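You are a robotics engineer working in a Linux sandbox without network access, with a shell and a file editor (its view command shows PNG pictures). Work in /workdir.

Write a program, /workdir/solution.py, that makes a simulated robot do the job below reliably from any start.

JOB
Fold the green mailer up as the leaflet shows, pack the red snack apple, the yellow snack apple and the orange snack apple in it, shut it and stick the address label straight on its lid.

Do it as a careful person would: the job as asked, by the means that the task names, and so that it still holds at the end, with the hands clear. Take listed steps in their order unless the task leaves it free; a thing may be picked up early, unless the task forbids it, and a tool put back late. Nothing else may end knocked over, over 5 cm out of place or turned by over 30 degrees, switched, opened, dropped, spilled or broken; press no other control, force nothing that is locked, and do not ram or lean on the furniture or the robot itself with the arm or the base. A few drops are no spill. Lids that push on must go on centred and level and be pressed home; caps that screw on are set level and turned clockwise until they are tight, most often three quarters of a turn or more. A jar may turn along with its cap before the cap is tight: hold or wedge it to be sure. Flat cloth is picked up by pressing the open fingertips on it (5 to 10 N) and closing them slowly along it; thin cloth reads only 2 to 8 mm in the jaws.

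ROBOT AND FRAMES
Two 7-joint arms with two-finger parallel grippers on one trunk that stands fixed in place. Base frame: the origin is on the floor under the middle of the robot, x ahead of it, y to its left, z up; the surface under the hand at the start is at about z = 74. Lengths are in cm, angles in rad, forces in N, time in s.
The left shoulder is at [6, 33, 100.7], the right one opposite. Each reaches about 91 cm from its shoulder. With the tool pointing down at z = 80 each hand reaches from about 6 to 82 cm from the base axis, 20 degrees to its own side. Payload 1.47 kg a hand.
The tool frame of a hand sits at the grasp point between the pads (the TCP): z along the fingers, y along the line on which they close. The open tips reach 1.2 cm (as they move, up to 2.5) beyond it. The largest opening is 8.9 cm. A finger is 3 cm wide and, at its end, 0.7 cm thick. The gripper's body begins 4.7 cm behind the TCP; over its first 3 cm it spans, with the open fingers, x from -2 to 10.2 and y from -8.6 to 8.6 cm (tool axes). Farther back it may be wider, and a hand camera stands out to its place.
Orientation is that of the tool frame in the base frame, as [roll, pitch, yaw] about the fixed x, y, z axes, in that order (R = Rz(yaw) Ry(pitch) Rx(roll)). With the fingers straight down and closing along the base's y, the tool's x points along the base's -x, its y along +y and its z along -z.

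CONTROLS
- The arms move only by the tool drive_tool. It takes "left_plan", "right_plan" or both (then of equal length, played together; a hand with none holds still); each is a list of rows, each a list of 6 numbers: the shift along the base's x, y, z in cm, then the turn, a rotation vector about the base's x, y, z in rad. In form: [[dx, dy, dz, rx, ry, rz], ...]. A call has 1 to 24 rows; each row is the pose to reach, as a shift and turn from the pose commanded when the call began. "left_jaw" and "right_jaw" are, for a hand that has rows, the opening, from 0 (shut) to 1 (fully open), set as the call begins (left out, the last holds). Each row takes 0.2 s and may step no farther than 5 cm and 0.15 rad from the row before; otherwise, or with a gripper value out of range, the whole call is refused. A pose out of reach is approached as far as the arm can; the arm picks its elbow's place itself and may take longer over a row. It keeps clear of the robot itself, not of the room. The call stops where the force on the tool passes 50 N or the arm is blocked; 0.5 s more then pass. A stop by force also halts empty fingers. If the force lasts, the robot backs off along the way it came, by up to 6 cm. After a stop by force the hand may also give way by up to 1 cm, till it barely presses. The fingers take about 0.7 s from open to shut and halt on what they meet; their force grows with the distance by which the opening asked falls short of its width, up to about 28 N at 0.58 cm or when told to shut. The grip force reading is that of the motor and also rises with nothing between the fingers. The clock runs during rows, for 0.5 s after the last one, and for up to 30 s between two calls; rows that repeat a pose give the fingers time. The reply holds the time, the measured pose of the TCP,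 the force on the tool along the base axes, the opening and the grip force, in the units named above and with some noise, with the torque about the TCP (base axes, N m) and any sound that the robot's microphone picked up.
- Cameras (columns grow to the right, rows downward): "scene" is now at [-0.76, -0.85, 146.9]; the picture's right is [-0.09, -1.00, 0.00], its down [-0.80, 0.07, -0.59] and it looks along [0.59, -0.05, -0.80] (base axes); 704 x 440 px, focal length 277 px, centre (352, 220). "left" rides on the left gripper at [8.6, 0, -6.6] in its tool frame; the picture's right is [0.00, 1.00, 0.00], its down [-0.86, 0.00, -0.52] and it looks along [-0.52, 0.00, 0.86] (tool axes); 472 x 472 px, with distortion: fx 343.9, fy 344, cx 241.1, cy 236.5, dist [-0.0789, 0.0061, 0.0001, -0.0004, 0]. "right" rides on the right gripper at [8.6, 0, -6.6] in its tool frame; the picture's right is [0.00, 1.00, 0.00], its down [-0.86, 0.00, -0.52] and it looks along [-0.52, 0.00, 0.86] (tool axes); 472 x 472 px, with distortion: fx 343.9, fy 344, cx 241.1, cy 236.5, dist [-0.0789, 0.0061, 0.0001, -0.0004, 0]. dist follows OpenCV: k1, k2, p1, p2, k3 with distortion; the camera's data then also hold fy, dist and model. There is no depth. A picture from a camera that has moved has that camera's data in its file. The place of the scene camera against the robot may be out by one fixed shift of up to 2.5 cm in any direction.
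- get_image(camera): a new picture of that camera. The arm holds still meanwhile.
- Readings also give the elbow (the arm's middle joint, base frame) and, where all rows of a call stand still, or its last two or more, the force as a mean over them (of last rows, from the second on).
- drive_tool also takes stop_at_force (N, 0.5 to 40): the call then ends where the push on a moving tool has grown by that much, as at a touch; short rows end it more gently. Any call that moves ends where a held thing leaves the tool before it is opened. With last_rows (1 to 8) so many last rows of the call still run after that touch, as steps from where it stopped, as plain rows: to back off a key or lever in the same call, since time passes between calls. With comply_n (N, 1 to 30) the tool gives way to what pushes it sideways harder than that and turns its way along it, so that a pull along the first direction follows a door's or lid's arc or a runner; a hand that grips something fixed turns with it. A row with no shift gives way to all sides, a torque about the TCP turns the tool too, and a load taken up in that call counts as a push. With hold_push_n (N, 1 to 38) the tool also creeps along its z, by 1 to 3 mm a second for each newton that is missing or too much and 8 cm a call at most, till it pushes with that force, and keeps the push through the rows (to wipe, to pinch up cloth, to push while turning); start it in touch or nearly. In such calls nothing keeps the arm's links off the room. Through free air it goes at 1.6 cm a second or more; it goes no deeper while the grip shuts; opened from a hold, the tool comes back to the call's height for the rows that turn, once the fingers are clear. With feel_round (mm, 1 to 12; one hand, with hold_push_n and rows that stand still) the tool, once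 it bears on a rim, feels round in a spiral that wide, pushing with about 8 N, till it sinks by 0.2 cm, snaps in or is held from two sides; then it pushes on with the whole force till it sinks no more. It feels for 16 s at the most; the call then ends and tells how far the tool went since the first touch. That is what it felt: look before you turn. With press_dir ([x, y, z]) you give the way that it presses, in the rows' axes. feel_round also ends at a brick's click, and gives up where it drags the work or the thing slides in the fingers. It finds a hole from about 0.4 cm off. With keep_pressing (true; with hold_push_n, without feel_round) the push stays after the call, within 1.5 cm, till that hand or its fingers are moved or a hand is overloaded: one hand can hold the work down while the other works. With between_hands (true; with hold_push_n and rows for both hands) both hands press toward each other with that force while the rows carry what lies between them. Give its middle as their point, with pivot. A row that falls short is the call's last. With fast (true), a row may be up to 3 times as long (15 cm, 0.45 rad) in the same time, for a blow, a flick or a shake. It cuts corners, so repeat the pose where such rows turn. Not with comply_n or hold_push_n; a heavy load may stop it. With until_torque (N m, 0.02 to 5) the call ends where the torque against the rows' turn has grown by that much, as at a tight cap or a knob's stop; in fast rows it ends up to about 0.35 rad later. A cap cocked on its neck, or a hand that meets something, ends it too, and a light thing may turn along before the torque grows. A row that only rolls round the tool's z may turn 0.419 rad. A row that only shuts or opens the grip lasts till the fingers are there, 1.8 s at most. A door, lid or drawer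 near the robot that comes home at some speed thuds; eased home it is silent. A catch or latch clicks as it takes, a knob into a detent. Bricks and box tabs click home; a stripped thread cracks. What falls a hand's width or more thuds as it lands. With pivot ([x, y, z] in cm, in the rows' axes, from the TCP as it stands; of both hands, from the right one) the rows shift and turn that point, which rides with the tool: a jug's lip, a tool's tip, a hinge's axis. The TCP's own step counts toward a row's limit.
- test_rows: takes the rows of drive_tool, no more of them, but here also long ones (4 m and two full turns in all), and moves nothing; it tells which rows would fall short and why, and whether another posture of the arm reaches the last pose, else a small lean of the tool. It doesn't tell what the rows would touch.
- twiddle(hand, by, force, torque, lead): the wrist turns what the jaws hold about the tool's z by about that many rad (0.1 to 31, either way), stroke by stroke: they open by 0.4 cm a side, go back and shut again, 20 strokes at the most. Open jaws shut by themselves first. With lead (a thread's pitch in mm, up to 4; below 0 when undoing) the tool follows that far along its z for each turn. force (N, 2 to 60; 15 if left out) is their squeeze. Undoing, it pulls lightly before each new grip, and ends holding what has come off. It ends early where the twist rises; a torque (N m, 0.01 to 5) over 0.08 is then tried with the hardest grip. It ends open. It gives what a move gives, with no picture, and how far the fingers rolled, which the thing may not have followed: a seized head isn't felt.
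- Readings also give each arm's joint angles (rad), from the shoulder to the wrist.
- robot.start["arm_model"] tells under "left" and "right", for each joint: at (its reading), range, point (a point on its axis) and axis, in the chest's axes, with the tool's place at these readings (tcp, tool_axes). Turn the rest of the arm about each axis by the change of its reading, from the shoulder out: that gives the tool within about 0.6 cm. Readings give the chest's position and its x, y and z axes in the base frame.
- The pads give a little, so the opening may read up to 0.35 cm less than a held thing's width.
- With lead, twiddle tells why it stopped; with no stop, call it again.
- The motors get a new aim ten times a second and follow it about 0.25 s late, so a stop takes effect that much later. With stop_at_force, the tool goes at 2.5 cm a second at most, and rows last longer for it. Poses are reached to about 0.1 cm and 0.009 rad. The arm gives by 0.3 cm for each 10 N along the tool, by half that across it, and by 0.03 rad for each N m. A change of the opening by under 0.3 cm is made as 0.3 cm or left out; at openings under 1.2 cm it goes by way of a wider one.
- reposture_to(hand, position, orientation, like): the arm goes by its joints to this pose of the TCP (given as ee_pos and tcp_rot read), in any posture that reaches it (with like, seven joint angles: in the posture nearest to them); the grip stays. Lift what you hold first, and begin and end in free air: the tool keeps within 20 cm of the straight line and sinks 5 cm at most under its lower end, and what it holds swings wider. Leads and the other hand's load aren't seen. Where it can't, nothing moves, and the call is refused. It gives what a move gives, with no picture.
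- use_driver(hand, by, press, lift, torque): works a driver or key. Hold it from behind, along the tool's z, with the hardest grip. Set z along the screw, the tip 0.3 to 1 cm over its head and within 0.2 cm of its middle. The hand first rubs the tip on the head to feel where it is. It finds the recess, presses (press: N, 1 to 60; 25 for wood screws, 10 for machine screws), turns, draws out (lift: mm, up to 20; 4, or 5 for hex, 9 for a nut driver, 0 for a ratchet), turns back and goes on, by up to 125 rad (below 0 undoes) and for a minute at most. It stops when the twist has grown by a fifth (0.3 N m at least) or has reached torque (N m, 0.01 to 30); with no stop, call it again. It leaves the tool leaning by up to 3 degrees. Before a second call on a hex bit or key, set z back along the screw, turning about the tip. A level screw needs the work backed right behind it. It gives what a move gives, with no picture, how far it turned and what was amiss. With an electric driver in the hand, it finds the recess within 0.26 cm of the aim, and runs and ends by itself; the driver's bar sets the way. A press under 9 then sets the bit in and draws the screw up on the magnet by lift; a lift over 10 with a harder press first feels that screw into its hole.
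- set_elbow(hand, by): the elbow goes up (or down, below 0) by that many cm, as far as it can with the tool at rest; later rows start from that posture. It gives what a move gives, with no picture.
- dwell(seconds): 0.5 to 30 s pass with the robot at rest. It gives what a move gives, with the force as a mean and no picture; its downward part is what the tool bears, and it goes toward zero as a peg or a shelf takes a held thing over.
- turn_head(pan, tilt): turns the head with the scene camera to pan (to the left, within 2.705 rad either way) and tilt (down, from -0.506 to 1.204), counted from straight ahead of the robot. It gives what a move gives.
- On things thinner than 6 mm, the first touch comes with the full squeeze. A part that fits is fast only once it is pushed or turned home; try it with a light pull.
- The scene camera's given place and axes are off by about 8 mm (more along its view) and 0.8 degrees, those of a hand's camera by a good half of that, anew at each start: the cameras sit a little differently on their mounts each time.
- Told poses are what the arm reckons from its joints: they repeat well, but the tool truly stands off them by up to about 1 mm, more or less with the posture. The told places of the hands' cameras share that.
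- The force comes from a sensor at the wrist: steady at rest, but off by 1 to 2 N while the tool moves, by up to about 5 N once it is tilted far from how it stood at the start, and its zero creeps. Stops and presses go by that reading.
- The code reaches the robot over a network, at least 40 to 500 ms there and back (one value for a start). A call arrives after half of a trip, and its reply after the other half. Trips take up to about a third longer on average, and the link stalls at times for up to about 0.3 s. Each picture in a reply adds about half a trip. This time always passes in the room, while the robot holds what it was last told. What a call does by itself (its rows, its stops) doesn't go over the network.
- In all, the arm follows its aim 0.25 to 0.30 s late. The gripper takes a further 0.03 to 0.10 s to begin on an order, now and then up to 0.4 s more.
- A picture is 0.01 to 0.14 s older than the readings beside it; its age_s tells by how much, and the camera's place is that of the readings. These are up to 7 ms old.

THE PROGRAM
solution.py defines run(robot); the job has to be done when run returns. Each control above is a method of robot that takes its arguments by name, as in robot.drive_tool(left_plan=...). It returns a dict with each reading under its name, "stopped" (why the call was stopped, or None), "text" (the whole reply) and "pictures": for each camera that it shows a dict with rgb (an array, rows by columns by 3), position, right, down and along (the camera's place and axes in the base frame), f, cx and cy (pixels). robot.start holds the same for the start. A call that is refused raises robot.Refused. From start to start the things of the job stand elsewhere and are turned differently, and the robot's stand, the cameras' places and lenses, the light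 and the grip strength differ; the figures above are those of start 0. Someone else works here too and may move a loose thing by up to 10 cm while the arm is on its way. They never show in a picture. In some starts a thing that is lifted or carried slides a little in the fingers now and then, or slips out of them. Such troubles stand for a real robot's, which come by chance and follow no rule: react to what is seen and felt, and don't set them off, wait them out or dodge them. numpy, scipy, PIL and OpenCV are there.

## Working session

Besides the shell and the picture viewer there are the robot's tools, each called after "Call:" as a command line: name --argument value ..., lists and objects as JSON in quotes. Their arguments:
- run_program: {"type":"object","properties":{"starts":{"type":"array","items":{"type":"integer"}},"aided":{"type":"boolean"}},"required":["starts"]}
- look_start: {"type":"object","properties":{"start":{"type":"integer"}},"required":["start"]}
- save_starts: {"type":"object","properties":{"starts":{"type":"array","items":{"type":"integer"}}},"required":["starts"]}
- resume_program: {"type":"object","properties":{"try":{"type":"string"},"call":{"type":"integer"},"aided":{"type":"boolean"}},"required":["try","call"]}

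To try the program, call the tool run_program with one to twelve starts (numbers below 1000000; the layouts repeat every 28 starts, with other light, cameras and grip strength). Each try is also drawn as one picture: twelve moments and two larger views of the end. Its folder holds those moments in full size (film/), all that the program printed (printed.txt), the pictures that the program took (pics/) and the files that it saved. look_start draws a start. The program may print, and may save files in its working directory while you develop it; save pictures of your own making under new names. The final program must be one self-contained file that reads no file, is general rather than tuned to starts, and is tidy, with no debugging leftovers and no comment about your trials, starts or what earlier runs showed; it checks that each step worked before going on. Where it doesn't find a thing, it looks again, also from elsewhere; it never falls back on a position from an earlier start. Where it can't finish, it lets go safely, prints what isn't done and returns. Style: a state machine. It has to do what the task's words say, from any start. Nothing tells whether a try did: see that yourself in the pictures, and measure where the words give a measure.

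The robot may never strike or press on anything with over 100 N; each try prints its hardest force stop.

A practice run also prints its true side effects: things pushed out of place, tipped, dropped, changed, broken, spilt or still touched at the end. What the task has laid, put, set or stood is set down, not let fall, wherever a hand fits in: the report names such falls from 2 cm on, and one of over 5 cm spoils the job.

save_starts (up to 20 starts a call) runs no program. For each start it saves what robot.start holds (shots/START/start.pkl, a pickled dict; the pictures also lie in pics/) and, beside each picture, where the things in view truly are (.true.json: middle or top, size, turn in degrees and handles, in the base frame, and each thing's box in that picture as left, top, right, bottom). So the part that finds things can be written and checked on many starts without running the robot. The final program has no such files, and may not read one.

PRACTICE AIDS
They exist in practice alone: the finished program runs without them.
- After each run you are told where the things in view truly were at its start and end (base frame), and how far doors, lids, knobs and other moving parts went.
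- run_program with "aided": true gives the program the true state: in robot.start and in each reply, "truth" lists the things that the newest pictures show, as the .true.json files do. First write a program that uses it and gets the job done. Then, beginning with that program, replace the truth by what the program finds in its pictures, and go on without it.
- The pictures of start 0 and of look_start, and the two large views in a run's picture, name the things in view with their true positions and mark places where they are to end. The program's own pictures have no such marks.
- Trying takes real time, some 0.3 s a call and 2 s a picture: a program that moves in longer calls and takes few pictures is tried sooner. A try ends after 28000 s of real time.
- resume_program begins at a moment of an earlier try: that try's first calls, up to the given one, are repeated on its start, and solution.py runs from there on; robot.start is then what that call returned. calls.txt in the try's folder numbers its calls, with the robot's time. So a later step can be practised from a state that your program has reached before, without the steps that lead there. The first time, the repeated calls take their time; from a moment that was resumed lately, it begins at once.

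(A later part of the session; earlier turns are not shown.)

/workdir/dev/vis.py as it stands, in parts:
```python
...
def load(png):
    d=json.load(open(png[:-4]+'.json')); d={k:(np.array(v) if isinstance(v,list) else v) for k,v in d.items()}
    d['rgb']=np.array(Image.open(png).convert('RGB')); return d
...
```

```bash
cd /workdir && tail -32 runs/020_start7/solution.py; echo ----; cat runs/020_start7/printed.txt | head -40; echo ----; tail -45 runs/031_start7/solution.py; echo; cat runs/031_start7/printed.txt | head -40; echo ----; tail -28 runs/036_start7/solution.py; cat runs/036_start7/printed.txt | head -70
```

```text
    b.go('left',[L(-13.3,1.5)],step=0.5)
    z=(0.15,0.6,-0.79)
    b.travel('left',corner(F,(-8,-3,3),z,-Y),[L(-13.3,4)[0]])
    hold(b,'left',F,(-8,-3),z,-Y,0.85); b.say('held',F,*HANDS); b.angles('held',('right',)); print(b.q('left'))
    b.go('right',[T(t,OPEN) for t in range(10,41,5)])
    b.go('right',[T(t,5) for t in range(45,134,4)],gap=5); b.say('133',F,*HANDS); print(b.q('right'))
    b.angles('133',('right','scene'))
    b.go('right',[T(t,5) for t in range(128,62,-5)]+[T(63,5,x=12,r=27)])
def front_wall(b,F):
    g=4.5; z=A(0,sin(35),-cos(35))
    def Q(th,s=1.5):
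        d=A(0,-cos(th),sin(th)); n=A(0,-sin(th),-cos(th))
        e=A(5,-5.9,0.15)+6.9*d+0.15*n
        return F.pose(e-s*(A(0,-cos(55),sin(55)) if th<55 else d),z,X,g,-Y)
    P=lambda y,zz:F.pose((5,y,zz),z,X,g,-Y)
    zl=(0,-0.2,-1)
    b.go('left',[corner(F,(-8,-3,2),(0.15,0.6,-0.79),-Y)])
    b.rows({'left':b.route('left',corner(F,(-7,1,2),zl,-Y)),'right':b.route('right',P(-15,8),[F.p((24,5,22))])},{'right':g})
    hold(b,'left',F,(-7,1),zl,-Y)
    b.go('right',[P(-15,-1.2),Q(0)],step=2); b.say('under',F,*HANDS)
    b.go('right',[Q(t) for t in range(5,126,5)]); b.say('125',F,*HANDS)
    b.angles('125',('right',))
    b.go('right',[Q(t) for t in range(115,54,-10)]+[Q(55,-6)])
def run(robot):
    b=Bot(robot)
    F=Frame(48.4,3.6,-105)
    cage(b,F,Frame(39.5,2,-90))
    F=b.frame(('left',),'caged')
    back_wall(b,F,32.5-F.o[0])
    F=b.frame(('scene',),'back')
    front_wall(b,F)
    F=b.frame(('scene','right'),'front')
----
in t=11.7 l: tip=[-13.29  13.32   0.03] F=[0.1 0.3 0. ] g=0.0 r: tip=[13.34 13.26  0.06] F=[-0.1  0.2  0.1] g=0.0
seat t=14.1 l: tip=[-12.75  13.17   0.03] F=[-0.4 -0.  -0.1] g=0.0 r: tip=[12.73 13.29  0.06] F=[0.7 0.3 0. ] g=0.0
ANG seat M=(48.5, 3.3, 74.1, -104.0, 0)
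moved t=16.9 l: tip=[-12.78  13.2    0.01] F=[-1.7  0.  -0.2] g=0.0 r: tip=[12.74 13.14  0.06] F=[ 1.1 -0.   0.6] g=0.0
ANG moved M=(39.6, 1.8, 74.2, -90.0, 0)
ANG caged M=(40.1, 2.7, 74.2, -90.0, 0)
ANG seesaw M=(39.8, 2.7, 76.1, -90.0, 13) front=-3.7
held t=39.0 l: tip=[-8.12 -1.84  1.18] F=[-5.5 -6.8 22.8] g=0.0 r: tip=[ 4.15 26.79  6.19] F=[ 0.5  0.5 -0.6] g=8.88
ANG held M=(40.0, 2.8, 74.1, -90.0, 0) front=1.2 lid=4.0 back=5.6
[ 0.48  0.07  0.16  2.69 -2.35  0.36 -0.15]
133 t=46.9 l: tip=[-7.98 -1.8   1.19] F=[-2.8 -7.8 18.8] g=0.0 r: tip=[ 7.38 -9.98 16.2 ] F=[-0.5  8.4 13.5] g=5.25
[ 0.21 -0.05  0.03  2.54  1.11  1.34 -2.69]
ANG 133 M=(39.7, 2.5, 74.1, -91.0, 0) tuck flap=14.1 front=1.2 back=121.7 lid=11.0
ANG back M=(39.7, 2.5, 74.1, -92.0, 0) front=1.2 back=58.0 tuck flap=1.4
Traceback (most recent call last):
  File "solution.py", line 194, in run
    front_wall(b,F)
    ~~~~~~~~~~^^^^^
  File "solution.py", line 183, in front_wall
    b.go('right',[P(-15,-1.2),Q(0)],step=2); b.say('under',F,*HANDS)
    ~~~~^^^^^^^^^^^^^^^^^^^^^^^^^^^^^^^^^^^
  File "solution.py", line 103, in go
    return s.rows({h:s.path(h,way,step,turn)},{h:gap},**opt)
           ~~~~~~^^^^^^^^^^^^^^^^^^^^^^^^^^^^^^^^^^^^^^^^^^^
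  File "solution.py", line 91, in rows
    raise Trouble(f'{h} fell short q={s.q(h)} '+s.last['text'][:500])
<run_path>.Trouble: right fell short q=[ 3.06  2.05 -1.62  2.65  1.5   1.47  2.02] time: 62.7
left_ee_pos: [40.32, 9.39, 76.92]
left_tcp_rot: [-3.138, -0.187, 3.101]
left_wrist_force: [-6.0, 3.7, 19.4]
left_moment: [0.08, 0.0, 0.03]
left_finger_gap: 0.0
left_gripper_force: 21.2
left_joint angles: [0.168, 0.311, 0.393, 2.295, -0.035, 0.721, -2.601]
left_elbow: [19.0, 28.8, 127.11]
right_ee_pos: [24.99, -1.86, 84.3]
----
    return F.tip((x, y, z), (0, sin(8), -cos(8)), -X, gap)
def ears_in(b, arm, box, y=0.0, gap=3.8):
    F = box.side(arm.side)
    arm.travel(prongs(F, 17.5, 15, y, gap), gap=gap)
    arm.move(prongs(F, 16.5, 4.6, y, gap)); arm.move(prongs(F, 11.5, 4.4, y, gap), step=1.0)
    say('ears in', F, *b.arms); truth(b, 'ears in', (arm.name, 'scene'))
    arm.move(prongs(F, 11.5, 8, y, gap), prongs(F, 11.5, 16, y, gap)); truth(b, 'let go', (arm.name, 'scene'))
def corner(F, point, fingers, camera):
    g = F.tip(point, fingers, camera)
    return g + 1.45 * np.sign(g.R[2, 0]) * g.R[:, 0] * min(1, abs(g.R[2, 0]) * 10)
def press(arm, pose, force=13):
    arm.move(pose + 0.5 * UP); arm.move(pose + -0.2 * UP, step=0.25)
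    for _ in range(3):
        miss = force - arm.force[2]
        if abs(miss) < 4: break
        arm.move(arm.aim + -UP * np.clip(miss / 35, -0.3, 0.3))
def run(robot):
    b = Bot(Dev(robot)); L, R = b.arms
    box = Frame(48.1, -0.1, -90); F = box
    R.grip(4); R.move(R.aim + F.along(0, -1.5, 8), R.aim + F.along(3, -4, 9))
    h = corner(F, (0.5, 4.3, 0.3), (0.6, 0.0, -1), -X)
    L.travel(h + 10 * UP, gap=0); press(L, h, 16); say('held', F, L)
    def P(th, r=5.4):
        return corner(F, FRONT_HINGE + 3.2 * X + r * ray(th, -1) + 0.15 * ray(th - 90, -1) - 0.7 * Y, (-0.55, 0.02, -1), X)
    R.travel(P(55) + F.along(0, -1, 6), gap=0)
    R.move(*[P(t) for t in range(55, 141, 5)], step=1); say('140', F, L, R)
    for t in (150, 160, 168, 174, 179):
        if R.move(P(t - 4), P(t), step=1, stop_at_force=25): print('stopped')
        say(t, F, L, R)
        if t in (160, 179): truth(b, t, ('right',))
    R.move(*[P(t) for t in range(170, 59, -8)], step=1.5); truth(b, 'rest', ('right',))
    R.move(P(55) + F.along(0, -1, 7)); L.move(h + F.along(-3, 0, 8), h + F.along(-14, 0, 14))
    box = true_frame(b, 'free', ('right', 'scene'), box)
    g = front_grip(box, 80, 7); R.travel(g + box.along(0, -1, 9), gap=6); R.move(g); R.grip(0)
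    F = box.side(-1); d, n = ray(80, -1), ray(170, -1)
    def E(x, gap, v=3.0, out=0.4):
        return F.tip(FRONT_HINGE + x * X + v * d - (0.15 + out) * n, -d * cos(8) - X * sin(8), X, gap, -Y)
    L.travel(low(F, 19, -10, 12), gap=0)
    L.move(*[low(F, *p) for p in ((17, -10.2, 5), (13.6, -10, 2.6), (13.5, -7, 2.8), (13, -5.2, 3), (12, -3.6, 3.4), (10.5, -2.3, 3.8))], step=1.5)
    truth(b, 'ear a', ('left',))
    L.move(low(F, 14, -2, 5), low(F, 18, -2, 10)); truth(b, 'ear a rest', ('left',))
    L.travel(E(17, 4.0, 10), gap=4.0); L.move(E(16, 4.0)); L.move(E(5.8, 4.0), step=1); say('swept', F, L, R); truth(b, 'swept', ('left',))
    for gp in (3, 2, 1.3): L.move(E(5.8, gp), gap=gp)
    L.move(E(5.8, 0.6, out=0), gap=0); say('flat', F, L, R); truth(b, 'flat', ('left',))
    L.move(E(5.8, 4), gap=4); L.move(E(16, 4), E(17, 4, 10)); truth(b, 'ear rest', ('left', 'scene'))

held t=124.6 l: tip=[1.77 4.4  1.06] F=[-1.8 -4.7 12.9] g=0.0
140 t=131.8 l: tip=[1.81 4.48 1.04] F=[ 0.2 -2.3 11.4] g=0.0 r: tip=[ 1.93 -2.62  4.59] F=[-1.5 -2.9  4.6] g=0.0
150 t=133.1 l: tip=[1.8  4.5  1.04] F=[-0.3 -1.9 11.5] g=0.0 r: tip=[ 1.92 -2.13  4.07] F=[ 1.2 -6.1 10.6] g=0.0
160 t=134.3 l: tip=[1.78 4.55 1.05] F=[ 0.4 -1.  10.6] g=0.0 r: tip=[ 1.94 -1.73  3.58] F=[ 2.4 -8.5 17.4] g=0.0
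ANG 160 (48.4, -0.2, 74.1, -90.0, 0) LfrontE=-36 RfrontE=-36 back=52 front=150
168 t=135.8 l: tip=[1.78 4.55 1.04] F=[ 0.2 -1.1 11.1] g=0.0 r: tip=[ 1.92 -1.29  2.75] F=[ 1.  -4.7 13.5] g=0.0
174 t=137.0 l: tip=[1.78 4.55 1.05] F=[ 0.4 -0.6 10.5] g=0.0 r: tip=[ 1.94 -1.26  2.56] F=[ 3.5 -9.  23.1] g=0.0
179 t=138.2 l: tip=[1.78 4.55 1.05] F=[ 0.4 -0.3 10.1] g=0.0 r: tip=[ 1.92 -1.22  2.52] F=[  5.3 -12.3  31.1] g=0.0
ANG 179 (48.4, -0.2, 74.1, -90.0, 0) LfrontE=-79 RfrontE=-79 back=52 front=162
ANG rest (48.4, -0.2, 74.1, -90.0, 0) LfrontE=-41 RfrontE=-41 back=52 front=93
ANG free (48.3, -0.1, 74.1, -90.0, 0) LfrontE=-41 RfrontE=-41 back=52 front=93 tuck flap=1
ANG ear a (48.2, -0.1, 74.2, -90.0, 0) LfrontE=-41 RfrontE=-39 back=52 front=80
ANG ear a rest (48.2, -0.1, 74.2, -90.0, 0) LfrontE=-41 RfrontE=-39 front=80
swept t=170.1 l: tip=[ 7.52 -5.21  2.9 ] F=[25.2 -5.8  0.3] g=4.11 r: tip=[-8.52 -6.21  4.44] F=[-24.5   4.3   5.6] g=0.33
ANG swept (49.0, -2.3, 74.2, -92.0, 0) LfrontE=-140 RfrontE=-39 back=50 front=80
flat t=175.1 l: tip=[ 7.43 -6.34  2.72] F=[23.9 -2.9  0.1] g=2.28 r: tip=[-8.5  -6.17  4.46] F=[-23.7   4.5   5.5] g=0.33
ANG flat (49.0, -2.1, 74.2, -92.0, 1) LfrontE=-140 RfrontE=-39 back=50 front=79
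ANG ear rest (48.2, -0.4, 74.3, -90.0, 1) LfrontE=-99 RfrontE=-38 back=50 front=80
----
def wrap(b, arm, box):
    F = box.side(arm.side); g = 6.5
    arm.travel(straddle(F, 18, 17, g), gap=g)
    arm.move(straddle(F, 16, 10.5, g), straddle(F, 12, 9.8, g))
    arm.move(*[straddle(F, x, z, g) for x, z in ((9.2, 9.4), (7.2, 8.2), (6.1, 6.4), (6, 5.3))], step=1.0)
    for g, z in ((5.5, 4.4), (4.7, 3.4), (4.0, 2.2), (3.8, 0.9)):
        arm.move(straddle(F, 10.7 - g, z, g), gap=g, step=0.7)
    say('deep', F, *b.arms); truth(b, '', (arm.name,))
    for g in (3.0, 2.3, 1.6):
        arm.move(straddle(F, 10.6 - g, 0.9, g), gap=g); print(b.reply['text'][-120:].replace('\n', '|'))
    arm.move(straddle(F, 10, 0.9, 0), gap=0); say('shut', F, *b.arms)
    arm.grip(4); arm.move(arm.aim + 10 * UP, arm.aim + F.along(8, -4, 20)); truth(b, 'left alone', (arm.name, 'scene'))
def run(robot):
    b = Bot(Dev(robot)); L, R = b.arms
    box = Frame(48.3, -0.1, -90)
    R.move(R.aim + 8 * UP)
    for at, to in (((48.2, -34.5), (48, -52)), ((62.7, -37.9), (58, -52)), ((61.9, -20.2), (67, -49))): park(b, R, at, to)
    hold_lid(b, R, box, 52)
    box = Frame(48, -9, -90); shift(b, R, box, 52); truth(b, 'H1')
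    flat_ears(b, L, box, 52)
    hold_lid(b, L, box, 52); let_go(b, R)
    box = Frame(48, 0, -90); shift(b, L, box, 52); truth(b, 'H2')
    flat_ears(b, R, box, 52); nudge(b, R, box); raise_flap(b, R, box, 52); wrap(b, R, box)
    L.move(lid_grip(box.side(-1), 85, 2), step=1.0); say('eased', box, L)
    hold_lid(b, R, box, 85, 2); let_go(b, L)
    box = Frame(48, -9, -90); shift(b, R, box, 85, 2); truth(b, 'H3', ('scene', 'left'))
    raise_flap(b, L, box, 85); wrap(b, L, box)
    let_go(b, R); truth(b, 'box', ('scene', 'left', 'right'))
lid t=194.9 r: tip=[ 6.97 16.19 13.37] F=[ 0.1 -0.  -0.1] g=0.33
ANG H1 (48.1, -9.0, 74.2, -90.0, 0) back=52 tuck flap=1
front flat t=207.2 l: tip=[ 6.23 -4.79  2.24] F=[-0.7  2.1 -0.1] g=0.0 r: tip=[-6.94 16.11 13.31] F=[-0.2 -2.2  0. ] g=0.33
ANG  (47.4, -9.3, 74.3, -89.0, 1) LfrontE=172 front=81 lid=2 tuck flap=1
back flat t=216.1 l: tip=[6.29 7.15 4.22] F=[ 2.  -4.   5.1] g=0.0 r: tip=[-7.15 16.37 13.3 ] F=[-2.4  2.4  0. ] g=0.27
ANG  (48.1, -9.1, 74.5, -91.0, 3) LbackE=172 LfrontE=93 back=52 lid=4
ANG rest (48.1, -9.0, 74.2, -90.0, 0) LbackE=95 LfrontE=93
lid t=230.2 l: tip=[ 7.01 16.26 13.38] F=[-1.3  0.5 -0.3] g=0.33
ANG H2 (48.1, 0.0, 74.2, -90.0, 0) LbackE=95 LfrontE=93 back=52
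front flat t=250.5 l: tip=[-6.97 16.2  13.4 ] F=[ 1.2 -1.7 -0.3] g=0.27 r: tip=[ 6.19 -4.84  2.16] F=[0.2 1.8 0.2] g=0.0
ANG  (47.7, 0.3, 74.3, -91.0, 1) LbackE=95 RfrontE=172 front=77
back flat t=259.4 l: tip=[-7.17 16.4  13.35] F=[-0.7  2.4 -0.3] g=0.33 r: tip=[6.25 7.06 4.19] F=[ 2.8 -4.2  6.6] g=0.0
ANG  (48.1, 0.1, 74.7, -89.0, 4) LbackE=95 RbackE=172 RfrontE=92 Router=1 back=52 lid=4
ANG rest (48.1, 0.1, 74.2, -90.0, 0) LbackE=95 RbackE=95 RfrontE=92
ANG nudged (48.2, 0.0, 74.2, -90.0, 0) LbackE=95 RbackE=95 RfrontE=92 front=87
ANG lifted (48.3, 0.1, 77.9, -90.0, 1) LbackE=95 RbackE=95 RfrontE=92 back=53 lid=-2
upright t=282.9 l: tip=[ 6.97  5.96 16.86] F=[-1.   0.1  9.1] g=0.33
ANG upright (48.1, 0.0, 74.2, -91.0, 0) LbackE=95 LfrontE=93 RbackE=95 RfrontE=92 Rinner=4 Router=8 Rtop=4 lid=3
curl t=290.3 l: tip=[-6.97  5.97 16.85] F=[ 1.7 -0.1  8.7] g=0.33 r: tip=[ 5.67 -1.04  6.44] F=[-0.4 -0.1  4.9] g=0.0
ANG curl (48.0, 0.1, 74.1, -91.0, 0) RbackE=95 RfrontE=92 Rinner=20 Router=90 Rtop=99 front=87 lid=3
deep t=313.3 l: tip=[-6.99  5.98 16.85] F=[ 1.5 -0.3  8.5] g=0.33 r: tip=[ 8.75 -1.03  0.92] F=[-0.9 -0.3  1.7] g=3.72
ANG  (48.1, 0.0, 74.1, -90.0, 0) RbackE=91 RfrontE=90 Rinner=58 Router=90 Rtop=99 back=89 front=87 lid=3
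0.01, -0.01, 100.7]|chest axes: [[1.0, 0.0, 0.0001], [0.0, 1.0, 0.0], [-0.0001, 0.0, 1.0]]|head pan, tilt: [0.08, 0.906]
0.01, -0.01, 100.7]|chest axes: [[1.0, 0.0, 0.0002], [0.0, 1.0, 0.0], [-0.0002, 0.0, 1.0]]|head pan, tilt: [0.08, 0.906]
0.02, -0.01, 100.7]|chest axes: [[1.0, 0.0, 0.0002], [0.0, 1.0, 0.0], [-0.0002, 0.0, 1.0]]|head pan, tilt: [0.08, 0.906]
shut t=319.4 l: tip=[-6.91  5.97 16.82] F=[ 2.  -0.2  8.8] g=0.27 r: tip=[ 9.98 -0.91  1.02] F=[-1.3  0.5  3.3] g=0.93
  !! heard: click, click
ANG left alone (48.1, -0.1, 74.2, -90.0, 0) LbackE=95 LfrontE=93 Rtop=80 back=89 lid=3
eased t=325.2 l: tip=[-7.01  7.   16.88] F=[ 1.2 -1.  -1.2] g=0.33
lid t=332.0 r: tip=[ 6.95  6.98 16.86] F=[-0.  -1.4  0.3] g=0.27
ANG H3 (48.4, -8.9, 74.3, -90.0, 1) RbackE=90 RfrontE=90 Rinner=99 Router=90 Rtop=80 back=89 front=88
ANG lifted (48.5, -8.7, 78.3, -90.0, 1) RbackE=90 Rinner=99 Router=90 Rtop=80
upright t=354.8 r: tip=[ 6.96  5.85 16.83] F=[-0.1  0.3  7. ] g=0.33
ANG upright (48.2, -8.9, 74.2, -90.0, 1) LfrontE=93 Linner=4 Louter=9 Ltop=4 Rinner=99 Router=90 Rtop=81
curl t=362.2 l: tip=[ 5.74 -0.91  6.46] F=[-0.7 -0.9  3.5] g=0.0 r: tip=[-6.95  5.82 16.83] F=[-0.3 -0.1  6.7] g=0.27
ANG curl (48.2, -8.9, 74.1, -90.0, 0) LbackE=95 LfrontE=93 Linner=15 Louter=90 Ltop=99 front=88
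deep t=385.6 l: tip=[ 8.83 -0.99  0.96] F=[-1.1  0.8  1.3] g=3.75 r: tip=[-6.95  5.84 16.85] F=[-0.2 -0.   8.8] g=0.33
ANG  (48.3, -8.9, 74.1, -90.0, 0) LbackE=93 LfrontE=92 Linner=56 Louter=90 Ltop=99 back=90 front=88
0.02, -0.01, 100.7]|chest axes: [[1.0, 0.0, 0.0002], [0.0, 1.0, 0.0], [-0.0002, 0.0, 1.0]]|head pan, tilt: [0.08, 0.906]
0.01, -0.01, 100.7]|chest axes: [[1.0, 0.0, 0.0001], [0.0, 1.0, 0.0], [-0.0001, 0.0, 1.0]]|head pan, tilt: [0.08, 0.906]
0.01, -0.01, 100.7]|chest axes: [[1.0, 0.0, 0.0001], [0.0, 1.0, 0.0], [-0.0001, 0.0, 1.0]]|head pan, tilt: [0.08, 0.906]
shut t=390.8 l: tip=[10.15 -0.94  1.03] F=[ 2.3 -1.2  5.1] g=0.93 r: tip=[-6.98  5.85 16.84] F=[-0.4  0.6  8.4] g=0.27
  !! heard: click, click
ANG left alone (48.3, -9.0, 74.2, -90.0, 0) Ltop=80 RfrontE=90 Rinner=99 Router=90 Rtop=81 back=90 lid=1
ANG box (48.3, -9.0, 74.1, -90.0, 0) LfrontE=90 Linner=99 Louter=90 Ltop=80 Router=90 Rtop=81 lid=1
```

```bash
cd /workdir && cat dev/t11.py; python3 - <<'E'
import pickle, numpy as np
R=pickle.load(open('dev/rooms.pkl','rb'))
for s,r in (R.items() if isinstance(R,dict) else enumerate(R)):
    print(s, [ (np.round(v,1) if not hasattr(v,'shape') or np.size(v)<5 else v.shape) if not isinstance(v,dict) else '' for v in (r.values() if isinstance(r,dict) else r)])
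E
python3 -c "
import json
print([ (t['name'],t.get('centre'),t.get('size'),t.get('yaw')) for t in json.load(open('/workdir/shots/7/pics/000_scene.true.json'))['things'] if 'mailer ' not in t['name']])"
```

```text
exec(open('dev/see.py').read())
import pickle
ims=[]; R={}
for s in range(28):
    f=(sorted(glob.glob(f'runs/045_start{s}/pics/*scene.png')) or [f'shots/{s}/pics/000_scene.png'])[-1]
    v=V(f); rgb=vis.load(f)['rgb']; T=things(s)
    st={**M0, **dict(zip(('x','y','yaw'),T['green mailer']))}
    st,n=MAILER.fit(st,{('scene',i):sp for i,sp in enumerate((1.5,1.5,1.5,.014,.014,.014))},[v],reaches=(20,14,8,4,3))
    fd=dict(zip(('x','y','yaw'),T['address label'])); ap=[np.array(a[:2]) for a in T['A']]
    t=time.time(); r=Room(v,st,fd,ap)
    cells=np.argwhere(r.to_leaflet==0); P=Room.POINTS[cells[:,0],cells[:,1]]
    print(s,n,r.line.round(3),round(r.right,1),'leaflet x',P[:,0].min().round(1),'y',P[:,1].max(),P[:,1].min(),round(time.time()-t,2))
    R[s]=(r.line,r.right,r.to_leaflet==0,T)
    px=v.project(Room.POINTS,st).astype(np.float32); im=cv2.remap(rgb,px[...,0],px[...,1],cv2.INTER_LINEAR)
    im[(r.to_leaflet>0)&(r.to_leaflet<.6)]=(255,0,0); im[np.abs(Room.POINTS[...,0]-r.edge(Room.POINTS[...,1]))<.25]=(255,0,255); im[np.abs(Room.POINTS[...,1]-r.right)<.25]=(0,0,255)
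    ims.append(im[::-1,::-1][40:,260:])
pickle.dump(R,open('dev/rooms.pkl','wb'))
show(ims,6,0.52)
0 [array([-0. , 31.8]), np.float64(-70.2), (400, 760), '']
1 [array([-0. , 36.8]), np.float64(-70.0), (400, 760), '']
2 [array([-0. , 26.9]), np.float64(-59.5), (400, 760), '']
3 [array([ 0. , 36.9]), np.float64(-69.5), (400, 760), '']
4 [array([ 0. , 36.9]), np.float64(-70.0), (400, 760), '']
5 [array([ 0. , 31.7]), np.float64(-59.8), (400, 760), '']
6 [array([-0. , 26.8]), np.float64(-70.0), (400, 760), '']
7 [array([-0. , 31.9]), np.float64(-65.2), (400, 760), '']
8 [array([ 0. , 36.8]), np.float64(-55.0), (400, 760), '']
9 [array([-0. , 41.9]), np.float64(-59.8), (400, 760), '']
10 [array([ 0. , 36.8]), np.float64(-65.0), (400, 760), '']
11 [array([ 0. , 36.8]), np.float64(-69.8), (400, 760), '']
12 [array([ 0. , 31.9]), np.float64(-69.8), (400, 760), '']
13 [array([-0. , 36.8]), np.float64(-60.0), (400, 760), '']
14 [array([ 0. , 14.9]), np.float64(-94.5), (400, 760), '']
15 [array([-0. , 41.8]), np.float64(-59.8), (400, 760), '']
16 [array([-0. , 31.9]), np.float64(-69.5), (400, 760), '']
17 [array([ 0. , 31.8]), np.float64(-92.4), (400, 760), '']
18 [array([-0. , 31.6]), np.float64(-95.0), (400, 760), '']
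19 [array([-0. , 36.7]), np.float64(-64.8), (400, 760), '']
20 [array([-0. , 26.8]), np.float64(-59.5), (400, 760), '']
21 [array([-0. , 31.7]), np.float64(-65.5), (400, 760), '']
22 [array([ 0. , 26.9]), np.float64(-64.9), (400, 760), '']
23 [array([ 0. , 36.8]), np.float64(-64.5), (400, 760), '']
24 [array([ 0. , 14.9]), np.float64(-90.9), (400, 760), '']
25 [array([-0. , 31.9]), np.float64(-65.0), (400, 760), '']
26 [array([ 0. , 36.9]), np.float64(-70.0), (400, 760), '']
27 [array([ 0. , 36.9]), np.float64(-64.8), (400, 760), '']
[('green mailer', [48.4, 3.6, 74.1], [20.6, 11.8, 0.3], -105.0), ('snack apple', [48.2, -34.5, 76.5], [5.2, 5.2, 5.0], -3.0), ('snack apple', [62.7, -37.9, 76.6], [5.3, 5.5, 5.2], -105.0), ('snack apple', [61.9, -20.2, 76.6], [5.3, 5.6, 5.3], -143.0), ('address label', [60.8, 35.2, 81.5], [10.0, 10.0, 0.0], -94.0)]
```

```bash
cd /workdir
grep -h "ANG" runs/033_start7/printed.txt runs/034_start7/printed.txt runs/035_start7/printed.txt | cut -c1-220 | head -30; echo; cat runs/044_start7/printed.txt | cut -c1-200 | head -60; tail -15 runs/044_start7/solution.py; head -12 runs/044_start7/calls.txt | cut -c1-200
```

```text
ANG nudged (48.6, 0.1, 74.2, -90.0, 0) RbackE=95 RfrontE=91 back=52 front=92
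ANG after nudge (48.4, 0.1, 74.2, -90.0, 1) RbackE=95 RfrontE=91 back=52
ANG upright (48.3, 0.2, 74.1, -91.0, 0) RbackE=95 RfrontE=91 Rinner=4 Router=8 Rtop=4 back=88 lid=4
ANG up (48.2, 0.2, 74.1, -91.0, 0) RbackE=95 RfrontE=91 Rinner=6 Router=82 Rtop=6 back=88 lid=4
ANG curl (48.2, 0.2, 74.1, -91.0, 0) RbackE=95 RfrontE=91 Rinner=22 Router=90 Rtop=70 back=88 front=92 lid=3
ANG before (48.2, 0.2, 74.1, -91.0, 0) LfrontE=-38 Rinner=9 Router=49 Rtop=36 back=88 lid=4
ANG over (48.2, 0.2, 74.1, -91.0, 0) RbackE=95 RfrontE=91 Rinner=20 Router=80 Rtop=80 front=92 lid=4
ANG nudged (48.5, 0.1, 74.2, -90.0, 0) RbackE=95 RfrontE=91 front=89
ANG after nudge (48.5, 0.1, 74.2, -90.0, 0) RbackE=95 RfrontE=91 back=52
ANG upright (48.3, 0.2, 74.2, -91.0, 0) RbackE=95 RfrontE=91 Rinner=4 Router=8 Rtop=4 back=88 lid=4
ANG up (48.2, 0.2, 74.1, -91.0, 0) RbackE=95 RfrontE=91 Rinner=6 Router=82 Rtop=7 lid=4
ANG curl (48.2, 0.2, 74.1, -91.0, 0) RbackE=95 RfrontE=91 Rinner=21 Router=90 Rtop=100 back=88 front=89 lid=4
ANG before (48.2, 0.2, 74.1, -91.0, 0) Rinner=7 Router=50 Rtop=52 back=88 lid=3
ANG over (48.2, 0.2, 74.1, -91.0, 0) RbackE=91 RfrontE=91 Rinner=18 Router=90 Rtop=99 back=88 front=89 lid=4
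ANG  (48.2, 0.2, 74.1, -91.0, 0) RfrontE=90 Rinner=35 Router=90 Rtop=100 back=88 front=89 lid=4
ANG  (48.3, 0.0, 74.2, -90.0, 0) RfrontE=90 Rinner=64 Router=89 Rtop=98 back=88 front=89 lid=4
ANG shut (48.3, -0.4, 74.2, -90.0, 0) RfrontE=90 Rinner=72 Router=89 Rtop=92 back=88 front=89 lid=4
ANG left alone (48.2, -0.3, 74.2, -90.0, 0) RfrontE=89 Rinner=39 Router=52 Rtop=59 front=89 lid=4
ANG  (48.3, 0.0, 74.1, -90.0, 0) RbackE=90 RfrontE=90 Rinner=57 Router=89 Rtop=98 back=88 front=89 lid=4
ANG  (48.3, 0.0, 74.2, -90.0, 0) RbackE=90 RfrontE=90 Rinner=62 Router=89 Rtop=98 back=88 front=89 lid=4
ANG  (48.3, 0.0, 74.2, -90.0, 0) RbackE=90 RfrontE=90 Rinner=65 Router=89 Rtop=97 back=88 front=89 lid=4
ANG  (48.3, 0.0, 74.1, -90.0, 0) RbackE=90 RfrontE=90 Rinner=84 Router=89 Rtop=83 back=88 front=89 lid=4
ANG  (48.3, 0.0, 74.1, -90.0, 0) RbackE=90 RfrontE=90 Rinner=107 Router=90 Rtop=70 front=89 lid=4
ANG  (48.3, 0.0, 74.2, -90.0, 0) RbackE=90 RfrontE=90 Rinner=108 Router=90 Rtop=70 front=89 lid=4
ANG  (48.3, 0.0, 74.1, -90.0, 0) RbackE=90 RfrontE=90 Rinner=108 Router=90 Rtop=72 front=89 lid=4
ANG left alone (48.3, 0.0, 74.2, -90.0, 0) RbackE=90 RfrontE=90 Rinner=100 Router=90 Rtop=79 front=89 lid=4

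cap t=552.6 l: tip=[-0.61  7.52  5.25] F=[ 0.7  2.2 -0.2] g=0.0 r: tip=[ 0.98 -0.86  9.68] F=[ 1.  -3.   2.4] g=7.08
ANG  (48.5, -8.7, 74.1, -90.0, 0) Linner=99 Ltop=81 Lwing=94 Rinner=98 Rtop=81 Rwing=103 back=91 front=90 lid=52 tuck flap=114
cap t=554.7 l: tip=[-0.6   7.49  5.25] F=[ 0.2  1.7 -0.3] g=0.0 r: tip=[ 0.95 -0.96  9.2 ] F=[ 3.1 -0.9 11.7] g=7.29
ANG  (48.5, -8.7, 74.1, -90.0, 0) Linner=99 Ltop=81 Lwing=94 Rinner=98 Rtop=81 Rwing=103 back=91 front=90 lid=55 tuck flap=115
cap t=556.6 l: tip=[-0.52  7.45  5.25] F=[ 1.2  0.5 -0.6] g=0.0 r: tip=[ 0.94 -1.22  8.77] F=[ 1.2  0.9 11. ] g=7.23
ANG  (48.4, -8.7, 74.1, -90.0, 0) Linner=99 Ltop=81 Lwing=94 Rinner=98 Rtop=81 Rwing=103 back=91 front=90 lid=62 tuck flap=115
eased t=558.6 l: tip=[-0.56  7.46  5.25] F=[ 0.8  0.1 -0.5] g=0.0 r: tip=[ 0.97 -2.26  8.51] F=[0.  2.5 6.1] g=8.61
ANG  (48.4, -8.7, 74.1, -90.0, 0) Lwing=94 RfrontE=90 Rinner=98 Router=90 Rtop=81 Rwing=103 back=91 front=89 lid=68 tuck flap=104
thumb t=560.8 l: tip=[-0.56  7.46  5.25] F=[ 1.1 -0.1 -0.4] g=0.0 r: tip=[ 0.95 -5.2   7.96] F=[-0.2  1.9  4. ] g=8.55
ANG  (45.7, -8.6, 74.1, -91.0, 0) Lwing=94 RfrontE=90 Rinner=98 Router=90 Rtop=81 Rwing=103 back=91 front=89 lid=78 tuck flap=100
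pressed t=564.3 l: tip=[-0.55  7.47  5.25] F=[ 0.8 -0.  -0.6] g=0.0 r: tip=[ 0.92 -6.66  6.82] F=[1.4 3.2 9.3] g=8.67
ANG  (44.1, -8.6, 74.1, -92.0, 0) Lwing=94 RfrontE=90 Rinner=98 Router=90 Rtop=81 Rwing=103 back=91 front=89 lid=91 tuck flap=88
ANG shut (44.1, -8.6, 74.1, -92.0, 0) LbackE=90 LfrontE=90 Linner=99 Louter=90 Ltop=81 Lwing=94 RfrontE=90 Rinner=98 Router=90 Rtop=81 Rwing=103 back=91 front=89 lid=91 tuck flap=88
ANG box (44.1, -8.6, 74.1, -92.0, 0) LbackE=90 Linner=99 Louter=90 Ltop=81 Lwing=94 RfrontE=90 Rinner=98 Router=90 Rtop=81 Rwing=103 back=91 front=89 lid=91 tuck flap=88
label t=588.7 l: tip=[-2.63 -3.91  8.83] F=[0.9 0.6 1.4] g=0.03
peel t=591.3 l: tip=[-1.24 -2.95 11.25] F=[ 1.  -0.8 -1. ] g=0.03
(44.8, -10.6, 85.7, -98.0, 36)
lay t=598.8 l: tip=[-2.62 -2.73 12.5 ] F=[ 0.8 -0.5 -1.4] g=0.03
(44.8, -10.7, 84.3, -97.0, 36) (44.1, -8.6, 74.1, -92.0, 0)
lay t=600.1 l: tip=[-2.73 -3.11 11.94] F=[ 1.3 -1.1 -1.6] g=0.03
(44.6, -10.6, 83.9, -95.0, 32) (44.1, -8.6, 74.1, -92.0, 0)
lay t=601.6 l: tip=[-2.65 -3.54 11.2 ] F=[ 1.5 -0.8 -1. ] g=0.03
(44.3, -10.7, 83.3, -94.0, 25) (44.1, -8.6, 74.1, -92.0, 0)
lay t=603.2 l: tip=[-2.66 -3.79 10.34] F=[ 0.7 -0.9 -1.4] g=0.03
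(44.1, -10.7, 82.9, -93.0, 17) (44.1, -8.6, 74.1, -92.0, 0)
lay t=604.5 l: tip=[-2.65 -3.8   9.64] F=[ 1.2 -1.1 -1.5] g=0.03
(44.1, -10.7, 82.6, -93.0, 11) (44.1, -8.6, 74.1, -92.0, 0)
lay t=605.8 l: tip=[-2.64 -3.83  8.96] F=[ 0.9 -1.  -1.4] g=0.03
(44.0, -10.7, 82.2, -93.0, 5) (44.1, -8.6, 74.1, -92.0, 0)
dab t=617.1 l: tip=[-2.71 -3.78  8.89] F=[ 1.2 -0.9 -1. ] g=0.03 r: tip=[3.24 3.39 7.23] F=[0.  0.  0.6] g=0.0
off t=620.1 l: tip=[-4.65 -6.21 10.07] F=[ 0.7 -0.8 -0.6] g=1.59 r: tip=[3.24 3.39 7.24] F=[-0.2  0.1  0.5] g=0.0
(43.9, -10.6, 81.0, -92.0, 2)
dab t=624.2 r: tip=[3.32 3.31 7.23] F=[0.8 0.  3.3] g=0.0
dab t=625.8 r: tip=[0.06 3.37 7.23] F=[1.3 0.6 3.5] g=0.0
dab t=627.4 r: tip=[-3.3   3.29  7.25] F=[ 0.5 -0.4  3.4] g=0.0
dab t=629.4 r: tip=[ 3.34 -0.01  7.11] F=[-0.3  0.4  0.5] g=0.0
dab t=631.0 r: tip=[0.  0.  7.1] F=[-0.5  0.2  0.4] g=0.0
dab t=632.7 r: tip=[-3.34 -0.04  7.1 ] F=[-0.6  0.6  1.3] g=0.0
dab t=634.7 r: tip=[ 3.32 -3.32  7.08] F=[-0.4  0.2  0.1] g=0.0
dab t=636.3 r: tip=[-0.05 -3.3   7.1 ] F=[-0.3 -0.  -0.1] g=0.0
dab t=637.9 r: tip=[-3.31 -3.31  7.11] F=[-0.3  0.3  0. ] g=0.0
ANG end (44.0, -8.6, 74.1, -91.0, 0) LbackE=90 Linner=99 Louter=90 Ltop=81 Lwing=94 Rinner=98 Router=90 Rtop=81 Rwing=103 back=91 front=89 lid=92 tuck flap=88
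(44.0, -10.6, 81.0, -92.0, 2)
    L.grip(1.6); L.move(L.aim + goal.along(-2, -2.5, 1.2), step=0.8); say('off', goal, L, R); L.move(L.aim + goal.along(-10, -3, 12))
    print(truth(b, '', ('right', 'scene'), False).get('L'))
    for y in (3.3, 0, -3.3):
        for x in (3.3, 0, -3.3):
            R.move(R.aim + 0.8 * UP, dab(goal, x, y, z + 0.8), dab(goal, x, y, z - 0.15), step=2); say('dab', goal, R)
    R.move(R.aim + goal.along(3, 0, 16)); print(truth(b, 'end', ('right', 'scene')).get('L'))
def run(robot):
    b = Bot(Dev(robot)); L, R = b.arms
    box = Frame(48.4, -8.8, -90)
    shut(b, R, box)
    box = true_frame(b, 'box', ('scene', 'right', 'left'), box)
    R.travel(look(box.point(26, 0, 20), box.point(0, 0, 9), UP), gap=OPEN)
    L.travel(down(45, 30, 100, (1, 0, 0)))
    take_label(b, L, Frame(60.8, 35.2, -94))
    lay_label(b, L, R, box)
1 5.6 s drive_tool
2 8.6 s drive_tool
3 10.1 s drive_tool
4 11.7 s drive_tool
5 14.1 s drive_tool
6 14.3 s get_image
7 16.9 s drive_tool
8 17.1 s get_image
9 17.5 s get_image
10 19.2 s drive_tool
11 19.4 s get_image
12 25.1 s drive_tool
```

```bash
cd /workdir && cat runs/043_start7/printed.txt | cut -c1-200 | head -50; tail -14 runs/043_start7/solution.py; python3 - <<'E'
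import pickle
d=pickle.load(open('/workdir/shots/7/start.pkl','rb')); print(d.keys()); print(d['text'][-700:])
for s in range(28):
    d=pickle.load(open(f'/workdir/shots/{s}/start.pkl','rb')); print(s,d['head pan, tilt'],d['left_ee_pos'],d['right_ee_pos'],d['chest position'])
E
```

```text
put t=415.5 r: tip=[-4.56  2.19  2.09] F=[-0.6  0.2 -0.3] g=5.19
ANG packed (48.5, -8.9, 74.1, -90.0, 0) LfrontE=90 Linner=99 Louter=90 Ltop=80 Rtop=81 back=90 front=89 lid=-1
5.19 [[50.4, -4.9, 76.8], [57.9, -51.9, 76.6], [67.0, -49.0, 76.6]]
put t=433.6 r: tip=[3.97 2.18 2.  ] F=[-0.5  0.2 -0.5] g=5.19
ANG packed (48.5, -8.9, 74.1, -90.0, 0) Ltop=80 RfrontE=90 Rinner=99 Router=90 Rtop=81 back=90 front=89 lid=-1
5.19 [[50.4, -4.9, 76.8], [50.2, -12.8, 76.9], [67.0, -49.0, 76.6]]
put t=451.0 r: tip=[-0.35 -2.41  2.09] F=[-0.2  0.4 -1. ] g=5.28
ANG packed (48.5, -8.9, 74.1, -90.0, 0) LfrontE=90 Linner=99 Ltop=80 RfrontE=90 Rinner=99 Rtop=81 back=90 front=89 lid=-1
5.28 [[50.4, -4.9, 76.8], [50.2, -12.8, 76.9], [46.3, -8.8, 76.9]]
lid t=471.5 l: tip=[ 6.98  5.9  16.88] F=[-1.6  0.2 -0.5] g=0.33
wing flat t=479.9 l: tip=[-7.13  6.18 16.9 ] F=[-1.2  3.1 -0.9] g=0.33 r: tip=[ 4.41  4.45 12.75] F=[ 1.1 -3.8  1.3] g=0.0
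ANG  (49.0, -9.0, 74.2, -88.0, 0) LbackE=90 Ltop=80 Lwing=-1 Rinner=99 Router=90 Rtop=81 Rwing=172 back=90
ANG rest (48.4, -8.9, 74.2, -90.0, 0) LbackE=90 Linner=99 Ltop=80 Rinner=99 Router=90 Rtop=81 Rwing=95
pinch t=493.0 l: tip=[-7.    5.93 16.87] F=[ 0.2 -0.  -0.6] g=0.33 r: tip=[ 6.24  5.76 14.97] F=[ 0.9 -0.6  0.4] g=0.69
ANG  (48.4, -8.9, 74.1, -90.0, 0) Linner=99 Ltop=80 Rinner=99 Router=90 Rtop=81 Rwing=172 back=90
wing flat t=511.4 l: tip=[ 4.42  4.55 12.78] F=[ 0.9 -3.3 -0.1] g=0.0 r: tip=[-6.32  5.81 14.96] F=[-1.7  1.8  0.2] g=0.69
ANG  (48.9, -8.5, 74.2, -94.0, 0) Linner=99 Louter=90 Ltop=80 Lwing=172 RbackE=90 Rtop=81 Rwing=172 back=90
ANG rest (48.9, -8.5, 74.1, -94.0, 0) Louter=90 Ltop=80 Lwing=94 RbackE=90 Rinner=99 Router=90 Rtop=81 Rwing=172
tuck 60 t=523.0 l: tip=[ 2.99  3.58 21.61] F=[-0.4  2.1  3.6] g=0.0 r: tip=[-6.26  5.64 14.97] F=[-0.5 -2.6  0.3] g=0.69
ANG  (48.1, -9.0, 74.1, -89.0, 0) Ltop=80 Lwing=94 Rinner=98 Router=90 Rtop=81 Rwing=172 back=90 front=90 tuck flap=52
tuck t=525.1 l: tip=[ 3.11  0.26 17.51] F=[-0.6  0.3  3.5] g=0.0 r: tip=[-6.24  5.68 14.96] F=[-0.3 -1.5  0.2] g=0.69
ANG  (48.1, -9.0, 74.1, -89.0, 0) Linner=99 Ltop=80 Lwing=94 Rinner=98 Router=90 Rtop=81 Rwing=172 back=90 tuck flap=112
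ANG rest (48.3, -8.9, 74.2, -90.0, 0) Ltop=80 Lwing=94 Rinner=98 Router=90 Rtop=81 Rwing=172 back=90 front=90 tuck flap=57
lid down t=531.5 r: tip=[ 6.2  -1.02 10.96] F=[0.9 0.3 4.4] g=0.69
ANG  (48.4, -8.8, 74.1, -90.0, 0) LbackE=90 Linner=99 Louter=90 Ltop=81 Lwing=94 Rinner=98 Router=90 Rtop=81 Rwing=172 back=91 front=90 lid=58 tuck flap=57
ANG lid rest (48.4, -8.7, 74.1, -91.0, 0) LbackE=90 Linner=99 Louter=90 Ltop=81 Lwing=94 Rinner=98 Router=90 Rtop=81 Rwing=104 back=91 front=90 lid=28 tuck flap=57
cap t=552.1 l: tip=[-0.62  7.53  5.05] F=[ 0.4  0.8 -0.2] g=0.0 r: tip=[ 0.99 -2.04 11.12] F=[-0.  -1.6  1.8] g=7.05
ANG  (48.3, -8.7, 74.1, -90.0, 0) LbackE=90 Linner=99 Louter=90 Ltop=81 Lwing=94 Rtop=81 Rwing=103 back=91 front=90 lid=48 tuck flap=94
cap t=553.7 l: tip=[-0.6   7.52  5.04] F=[ 0.6  2.1 -0.2] g=0.0 r: tip=[ 1.03 -0.95  9.76] F=[ 0.6 -3.   2.4] g=7.08
ANG  (48.3, -8.7, 74.1, -90.0, 0) LbackE=90 Linner=99 Ltop=81 Lwing=94 Rinner=98 Rtop=81 Rwing=103 back=91 front=90 lid=52 tuck flap=113
cap t=556.0 l: tip=[-0.58  7.46  5.03] F=[ 0.9  0.4 -0.5] g=0.0 r: tip=[ 1.   -1.43  9.08] F=[1.5 0.3 9.4] g=7.17
ANG  (48.3, -8.7, 74.1, -90.0, 0) LbackE=90 Linner=99 Lwing=94 RfrontE=90 Rinner=98 Rtop=81 Rwing=103 back=91 front=90 lid=60 tuck flap=110
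eased t=558.1 l: tip=[-0.6   7.48  5.03] F=[ 0.8  0.4 -0.4] g=0.0 r: tip=[ 1.01 -2.11  9.32] F=[-0.  -0.6  2. ] g=8.55
ANG  (48.2, -8.6, 74.1, -90.0, 0) LbackE=90 Lwing=94 RfrontE=90 Rinner=98 Router=90 Rtop=81 Rwing=103 back=91 front=89 lid=57 tuck flap=92
ANG tucked (48.2, -8.6, 74.1, -90.0, 0) LbackE=90 Linner=98 Louter=90 Ltop=81 Lwing=94 Rinner=98 Rtop=81 Rwing=103 back=91 front=89 lid=33 tuck flap=63
pressed t=567.9 l: tip=[-0.59  7.47  5.03] F=[ 0.7  0.2 -0.6] g=0.0 r: tip=[-0.53 -2.96  7.74] F=[-0.4 -1.2  4. ] g=0.0
ANG  (47.9, -8.5, 74.1, -88.0, 0) LbackE=90 Linner=98 Louter=90 Ltop=81 Lwing=94 Rinner=98 Router=90 Rtop=82 back=91 front=91 lid=87 tuck flap=47
ANG shut (47.9, -8.5, 74.1, -88.0, 0) LbackE=90 Linner=98 Louter=90 Ltop=81 Lwing=94 Rinner=98 Router=90 Rtop=82 Rwing=103 back=91 front=91 lid=50 tuck flap=50
ANG box (47.9, -8.5, 74.1, -88.0, 0) LbackE=90 Linner=98 Louter=90 Ltop=81 Lwing=94 Rinner=98 Router=90 Rtop=82 Rwing=103 back=91 front=91 lid=50 tuck flap=50
label t=587.9 l: tip=[-2.67 -3.87  8.82] F=[0.6 0.6 1.9] g=0.03
peel t=590.5 l: tip=[-1.15 -2.93 11.14] F=[ 1.5 -0.8 -1.6] g=0.03
lay t=598.0 l: tip=[-2.64 -3.96 16.55] F=[ 0.9 -1.1 -1.3] g=0.03
(47.1, -10.5, 87.7, -93.0, 44)
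lay t=599.6 l: tip=[-2.68 -3.98 15.52] F=[ 1.1 -1.  -1.3] g=0.03
(47.3, -10.5, 86.9, -92.0, 41)
lay t=601.1 l: tip=[-2.69 -3.92 14.54] F=[ 1.  -0.4 -1.1] g=0.03
(47.5, -10.5, 86.0, -91.0, 38)
lay t=602.6 l: tip=[-2.61 -3.97 13.59] F=[ 1.5 -2.1 -0.1] g=0.03
(47.6, -10.5, 85.2, -90.0, 33)
lay t=604.2 l: tip=[-2.66 -4.02 12.54] F=[ 0.9 -2.4  0.1] g=0.03
    box = Frame(48.3, -9.0, -90)
    L.move(L.aim + 10 * Y)
    for at, slot in (((47.9, -52.0), (-4.4, 2.0)), ((57.9, -51.9), (3.8, 2.0)), ((67, -49), (-0.3, -1.9))): pack(b, R, box, at, slot)
    R.travel(low(box, 24, 0, 15), box.point(20, -6, 15))
    hold_lid(b, L, box, 90); flat_wing(b, R, box); pinch_wing(b, R, box); let_go(b, L)
    flat_wing(b, L, box); crease_tuck(b, L, box); crease_lid(b, R, box); shut(b, R, box)
    box = true_frame(b, 'box', ('scene', 'right', 'left'), box)
    R.travel(look(box.point(26, 0, 20), box.point(0, 0, 9), UP), gap=OPEN)
    L.travel(down(45, 30, 100, (1, 0, 0)))
    take_label(b, L, Frame(60.8, 35.2, -94))
    p = box.point(2, 0.15, 0); goal = Frame(p[0], p[1], box.yaw); g = label_grip(goal, 30, 55, 1.3, -2.7, -1) + -0.15 * UP
    L.travel(g + 10 * UP)
    for z in (8, 7, 6, 5, 4, 3, 2, 1, 0.3, 0):
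        L.move(g + z * UP, step=0.7); say('lay', goal, L); print(truth(b, '', ('right',), False).get('L'))
dict_keys(['stopped', 'text', 'time', 'left_ee_pos', 'left_tcp_rot', 'left_wrist_force', 'left_moment', 'left_finger_gap', 'left_gripper_force', 'left_joint angles', 'left_elbow', 'right_ee_pos', 'right_tcp_rot', 'right_wrist_force', 'right_moment', 'right_finger_gap', 'right_gripper_force', 'right_joint angles', 'right_elbow', 'chest position', 'chest axes', 'head pan, tilt', 'pictures', 'arm_model'])
5.51, 8.5, 102.08]
left_tcp_rot: [3.141, 0.0, -3.138]
left_wrist_force: [0.0, 0.0, 0.0]
left_moment: [0.0, 0.0, 0.0]
left_finger_gap: 8.88
left_gripper_force: 0.1
left_joint angles: [0.485, -0.044, 0.068, 1.936, 0.003, 1.25, -2.587]
left_elbow: [9.3, 30.89, 130.19]
right_ee_pos: [39.47, -24.05, 106.08]
right_tcp_rot: [-3.141, 0.002, -3.138]
right_wrist_force: [0.0, 0.0, 0.0]
right_moment: [0.0, 0.0, 0.0]
right_finger_gap: 8.88
right_gripper_force: 0.0
right_joint angles: [1.316, -0.696, -0.752, 2.178, -0.456, 1.518, -2.424]
right_elbow: [5.5, -49.31, 125.6]
chest position: [0.0, -0.01, 100.7]
chest axes: [[1.0, 0.0004, 0.0], [-0.0004, 1.0, 0.0], [0.0, 0.0, 1.0]]
head pan, tilt: [0.08, 0.906]
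0 [-0.089, 0.934] [49.69, 2.61, 102.49] [48.12, -44.08, 98.8] [-0.01, -0.01, 100.71]
1 [-0.023, 0.888] [39.13, 3.26, 106.9] [49.57, -35.94, 97.8] [-0.01, -0.01, 100.7]
2 [-0.073, 0.923] [43.9, 14.57, 102.81] [42.34, -18.72, 104.59] [0.01, -0.02, 100.7]
3 [0.021, 0.92] [38.34, 7.98, 107.24] [43.94, -40.93, 108.08] [0.0, 0.0, 100.69]
4 [-0.072, 0.85] [38.58, 6.55, 108.37] [41.9, -33.65, 102.36] [0.02, 0.01, 100.7]
5 [0.024, 0.918] [36.58, 13.93, 108.45] [45.2, -22.67, 101.25] [0.01, 0.01, 100.69]
6 [-0.045, 0.963] [38.96, 3.9, 106.13] [42.67, -26.43, 105.19] [-0.01, 0.0, 100.7]
7 [0.08, 0.906] [45.51, 8.5, 102.08] [39.47, -24.05, 106.08] [0.0, -0.01, 100.7]
8 [0.087, 0.897] [42.75, 17.66, 103.79] [43.26, -16.56, 104.53] [-0.0, -0.01, 100.71]
9 [0.169, 0.925] [41.78, 19.91, 105.17] [41.14, -21.21, 105.22] [0.0, 0.0, 100.71]
10 [-0.045, 0.888] [44.25, 13.53, 105.54] [47.93, -26.67, 97.81] [-0.01, -0.0, 100.7]
11 [0.058, 0.703] [44.74, 11.8, 103.71] [44.82, -34.9, 102.46] [0.01, 0.01, 100.7]
12 [-0.047, 0.946] [45.6, 7.89, 102.94] [49.65, -38.78, 107.65] [-0.0, 0.02, 100.7]
13 [0.131, 0.925] [44.78, 11.64, 98.67] [58.74, -30.01, 98.34] [0.0, -0.01, 100.7]
14 [-0.216, 0.899] [49.82, 0.38, 107.89] [44.06, -40.76, 106.69] [-0.0, 0.01, 100.7]
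15 [0.124, 0.841] [46.1, 18.87, 98.69] [56.18, -19.52, 97.67] [0.01, -0.0, 100.71]
16 [-0.019, 0.953] [38.93, 4.45, 107.54] [38.24, -26.08, 108.55] [0.02, -0.02, 100.7]
17 [-0.087, 0.899] [52.5, 1.22, 101.97] [45.48, -45.12, 100.13] [0.01, 0.01, 100.7]
18 [-0.377, 0.953] [46.25, -0.71, 98.58] [43.35, -36.17, 107.59] [0.02, 0.02, 100.7]
19 [-0.089, 0.855] [38.34, 7.91, 108.22] [36.59, -28.34, 107.66] [-0.01, -0.0, 100.7]
20 [0.145, 0.997] [42.26, 18.94, 101.59] [41.69, -20.16, 103.15] [0.01, 0.02, 100.7]
21 [0.056, 0.974] [38.58, 6.72, 106.01] [44.34, -40.93, 108.56] [-0.01, 0.03, 100.71]
22 [0.009, 0.953] [44.26, 13.76, 99.1] [45.48, -31.73, 101.26] [-0.01, 0.02, 100.7]
23 [-0.07, 0.911] [38.15, 8.72, 106.06] [37.09, -27.71, 108.52] [0.02, 0.01, 100.68]
24 [-0.117, 0.944] [46.28, 0.34, 99.83] [41.17, -39.61, 103.42] [-0.01, -0.02, 100.71]
25 [0.03, 0.915] [53.99, 15.43, 97.59] [47.27, -38.62, 106.63] [0.02, -0.01, 100.7]
26 [-0.154, 0.892] [38.28, 8.1, 106.23] [41.71, -31.19, 106.71] [-0.01, -0.0, 100.71]
27 [0.023, 0.911] [38.23, 8.46, 107.6] [38.91, -25.05, 108.55] [-0.0, -0.02, 100.67]
```

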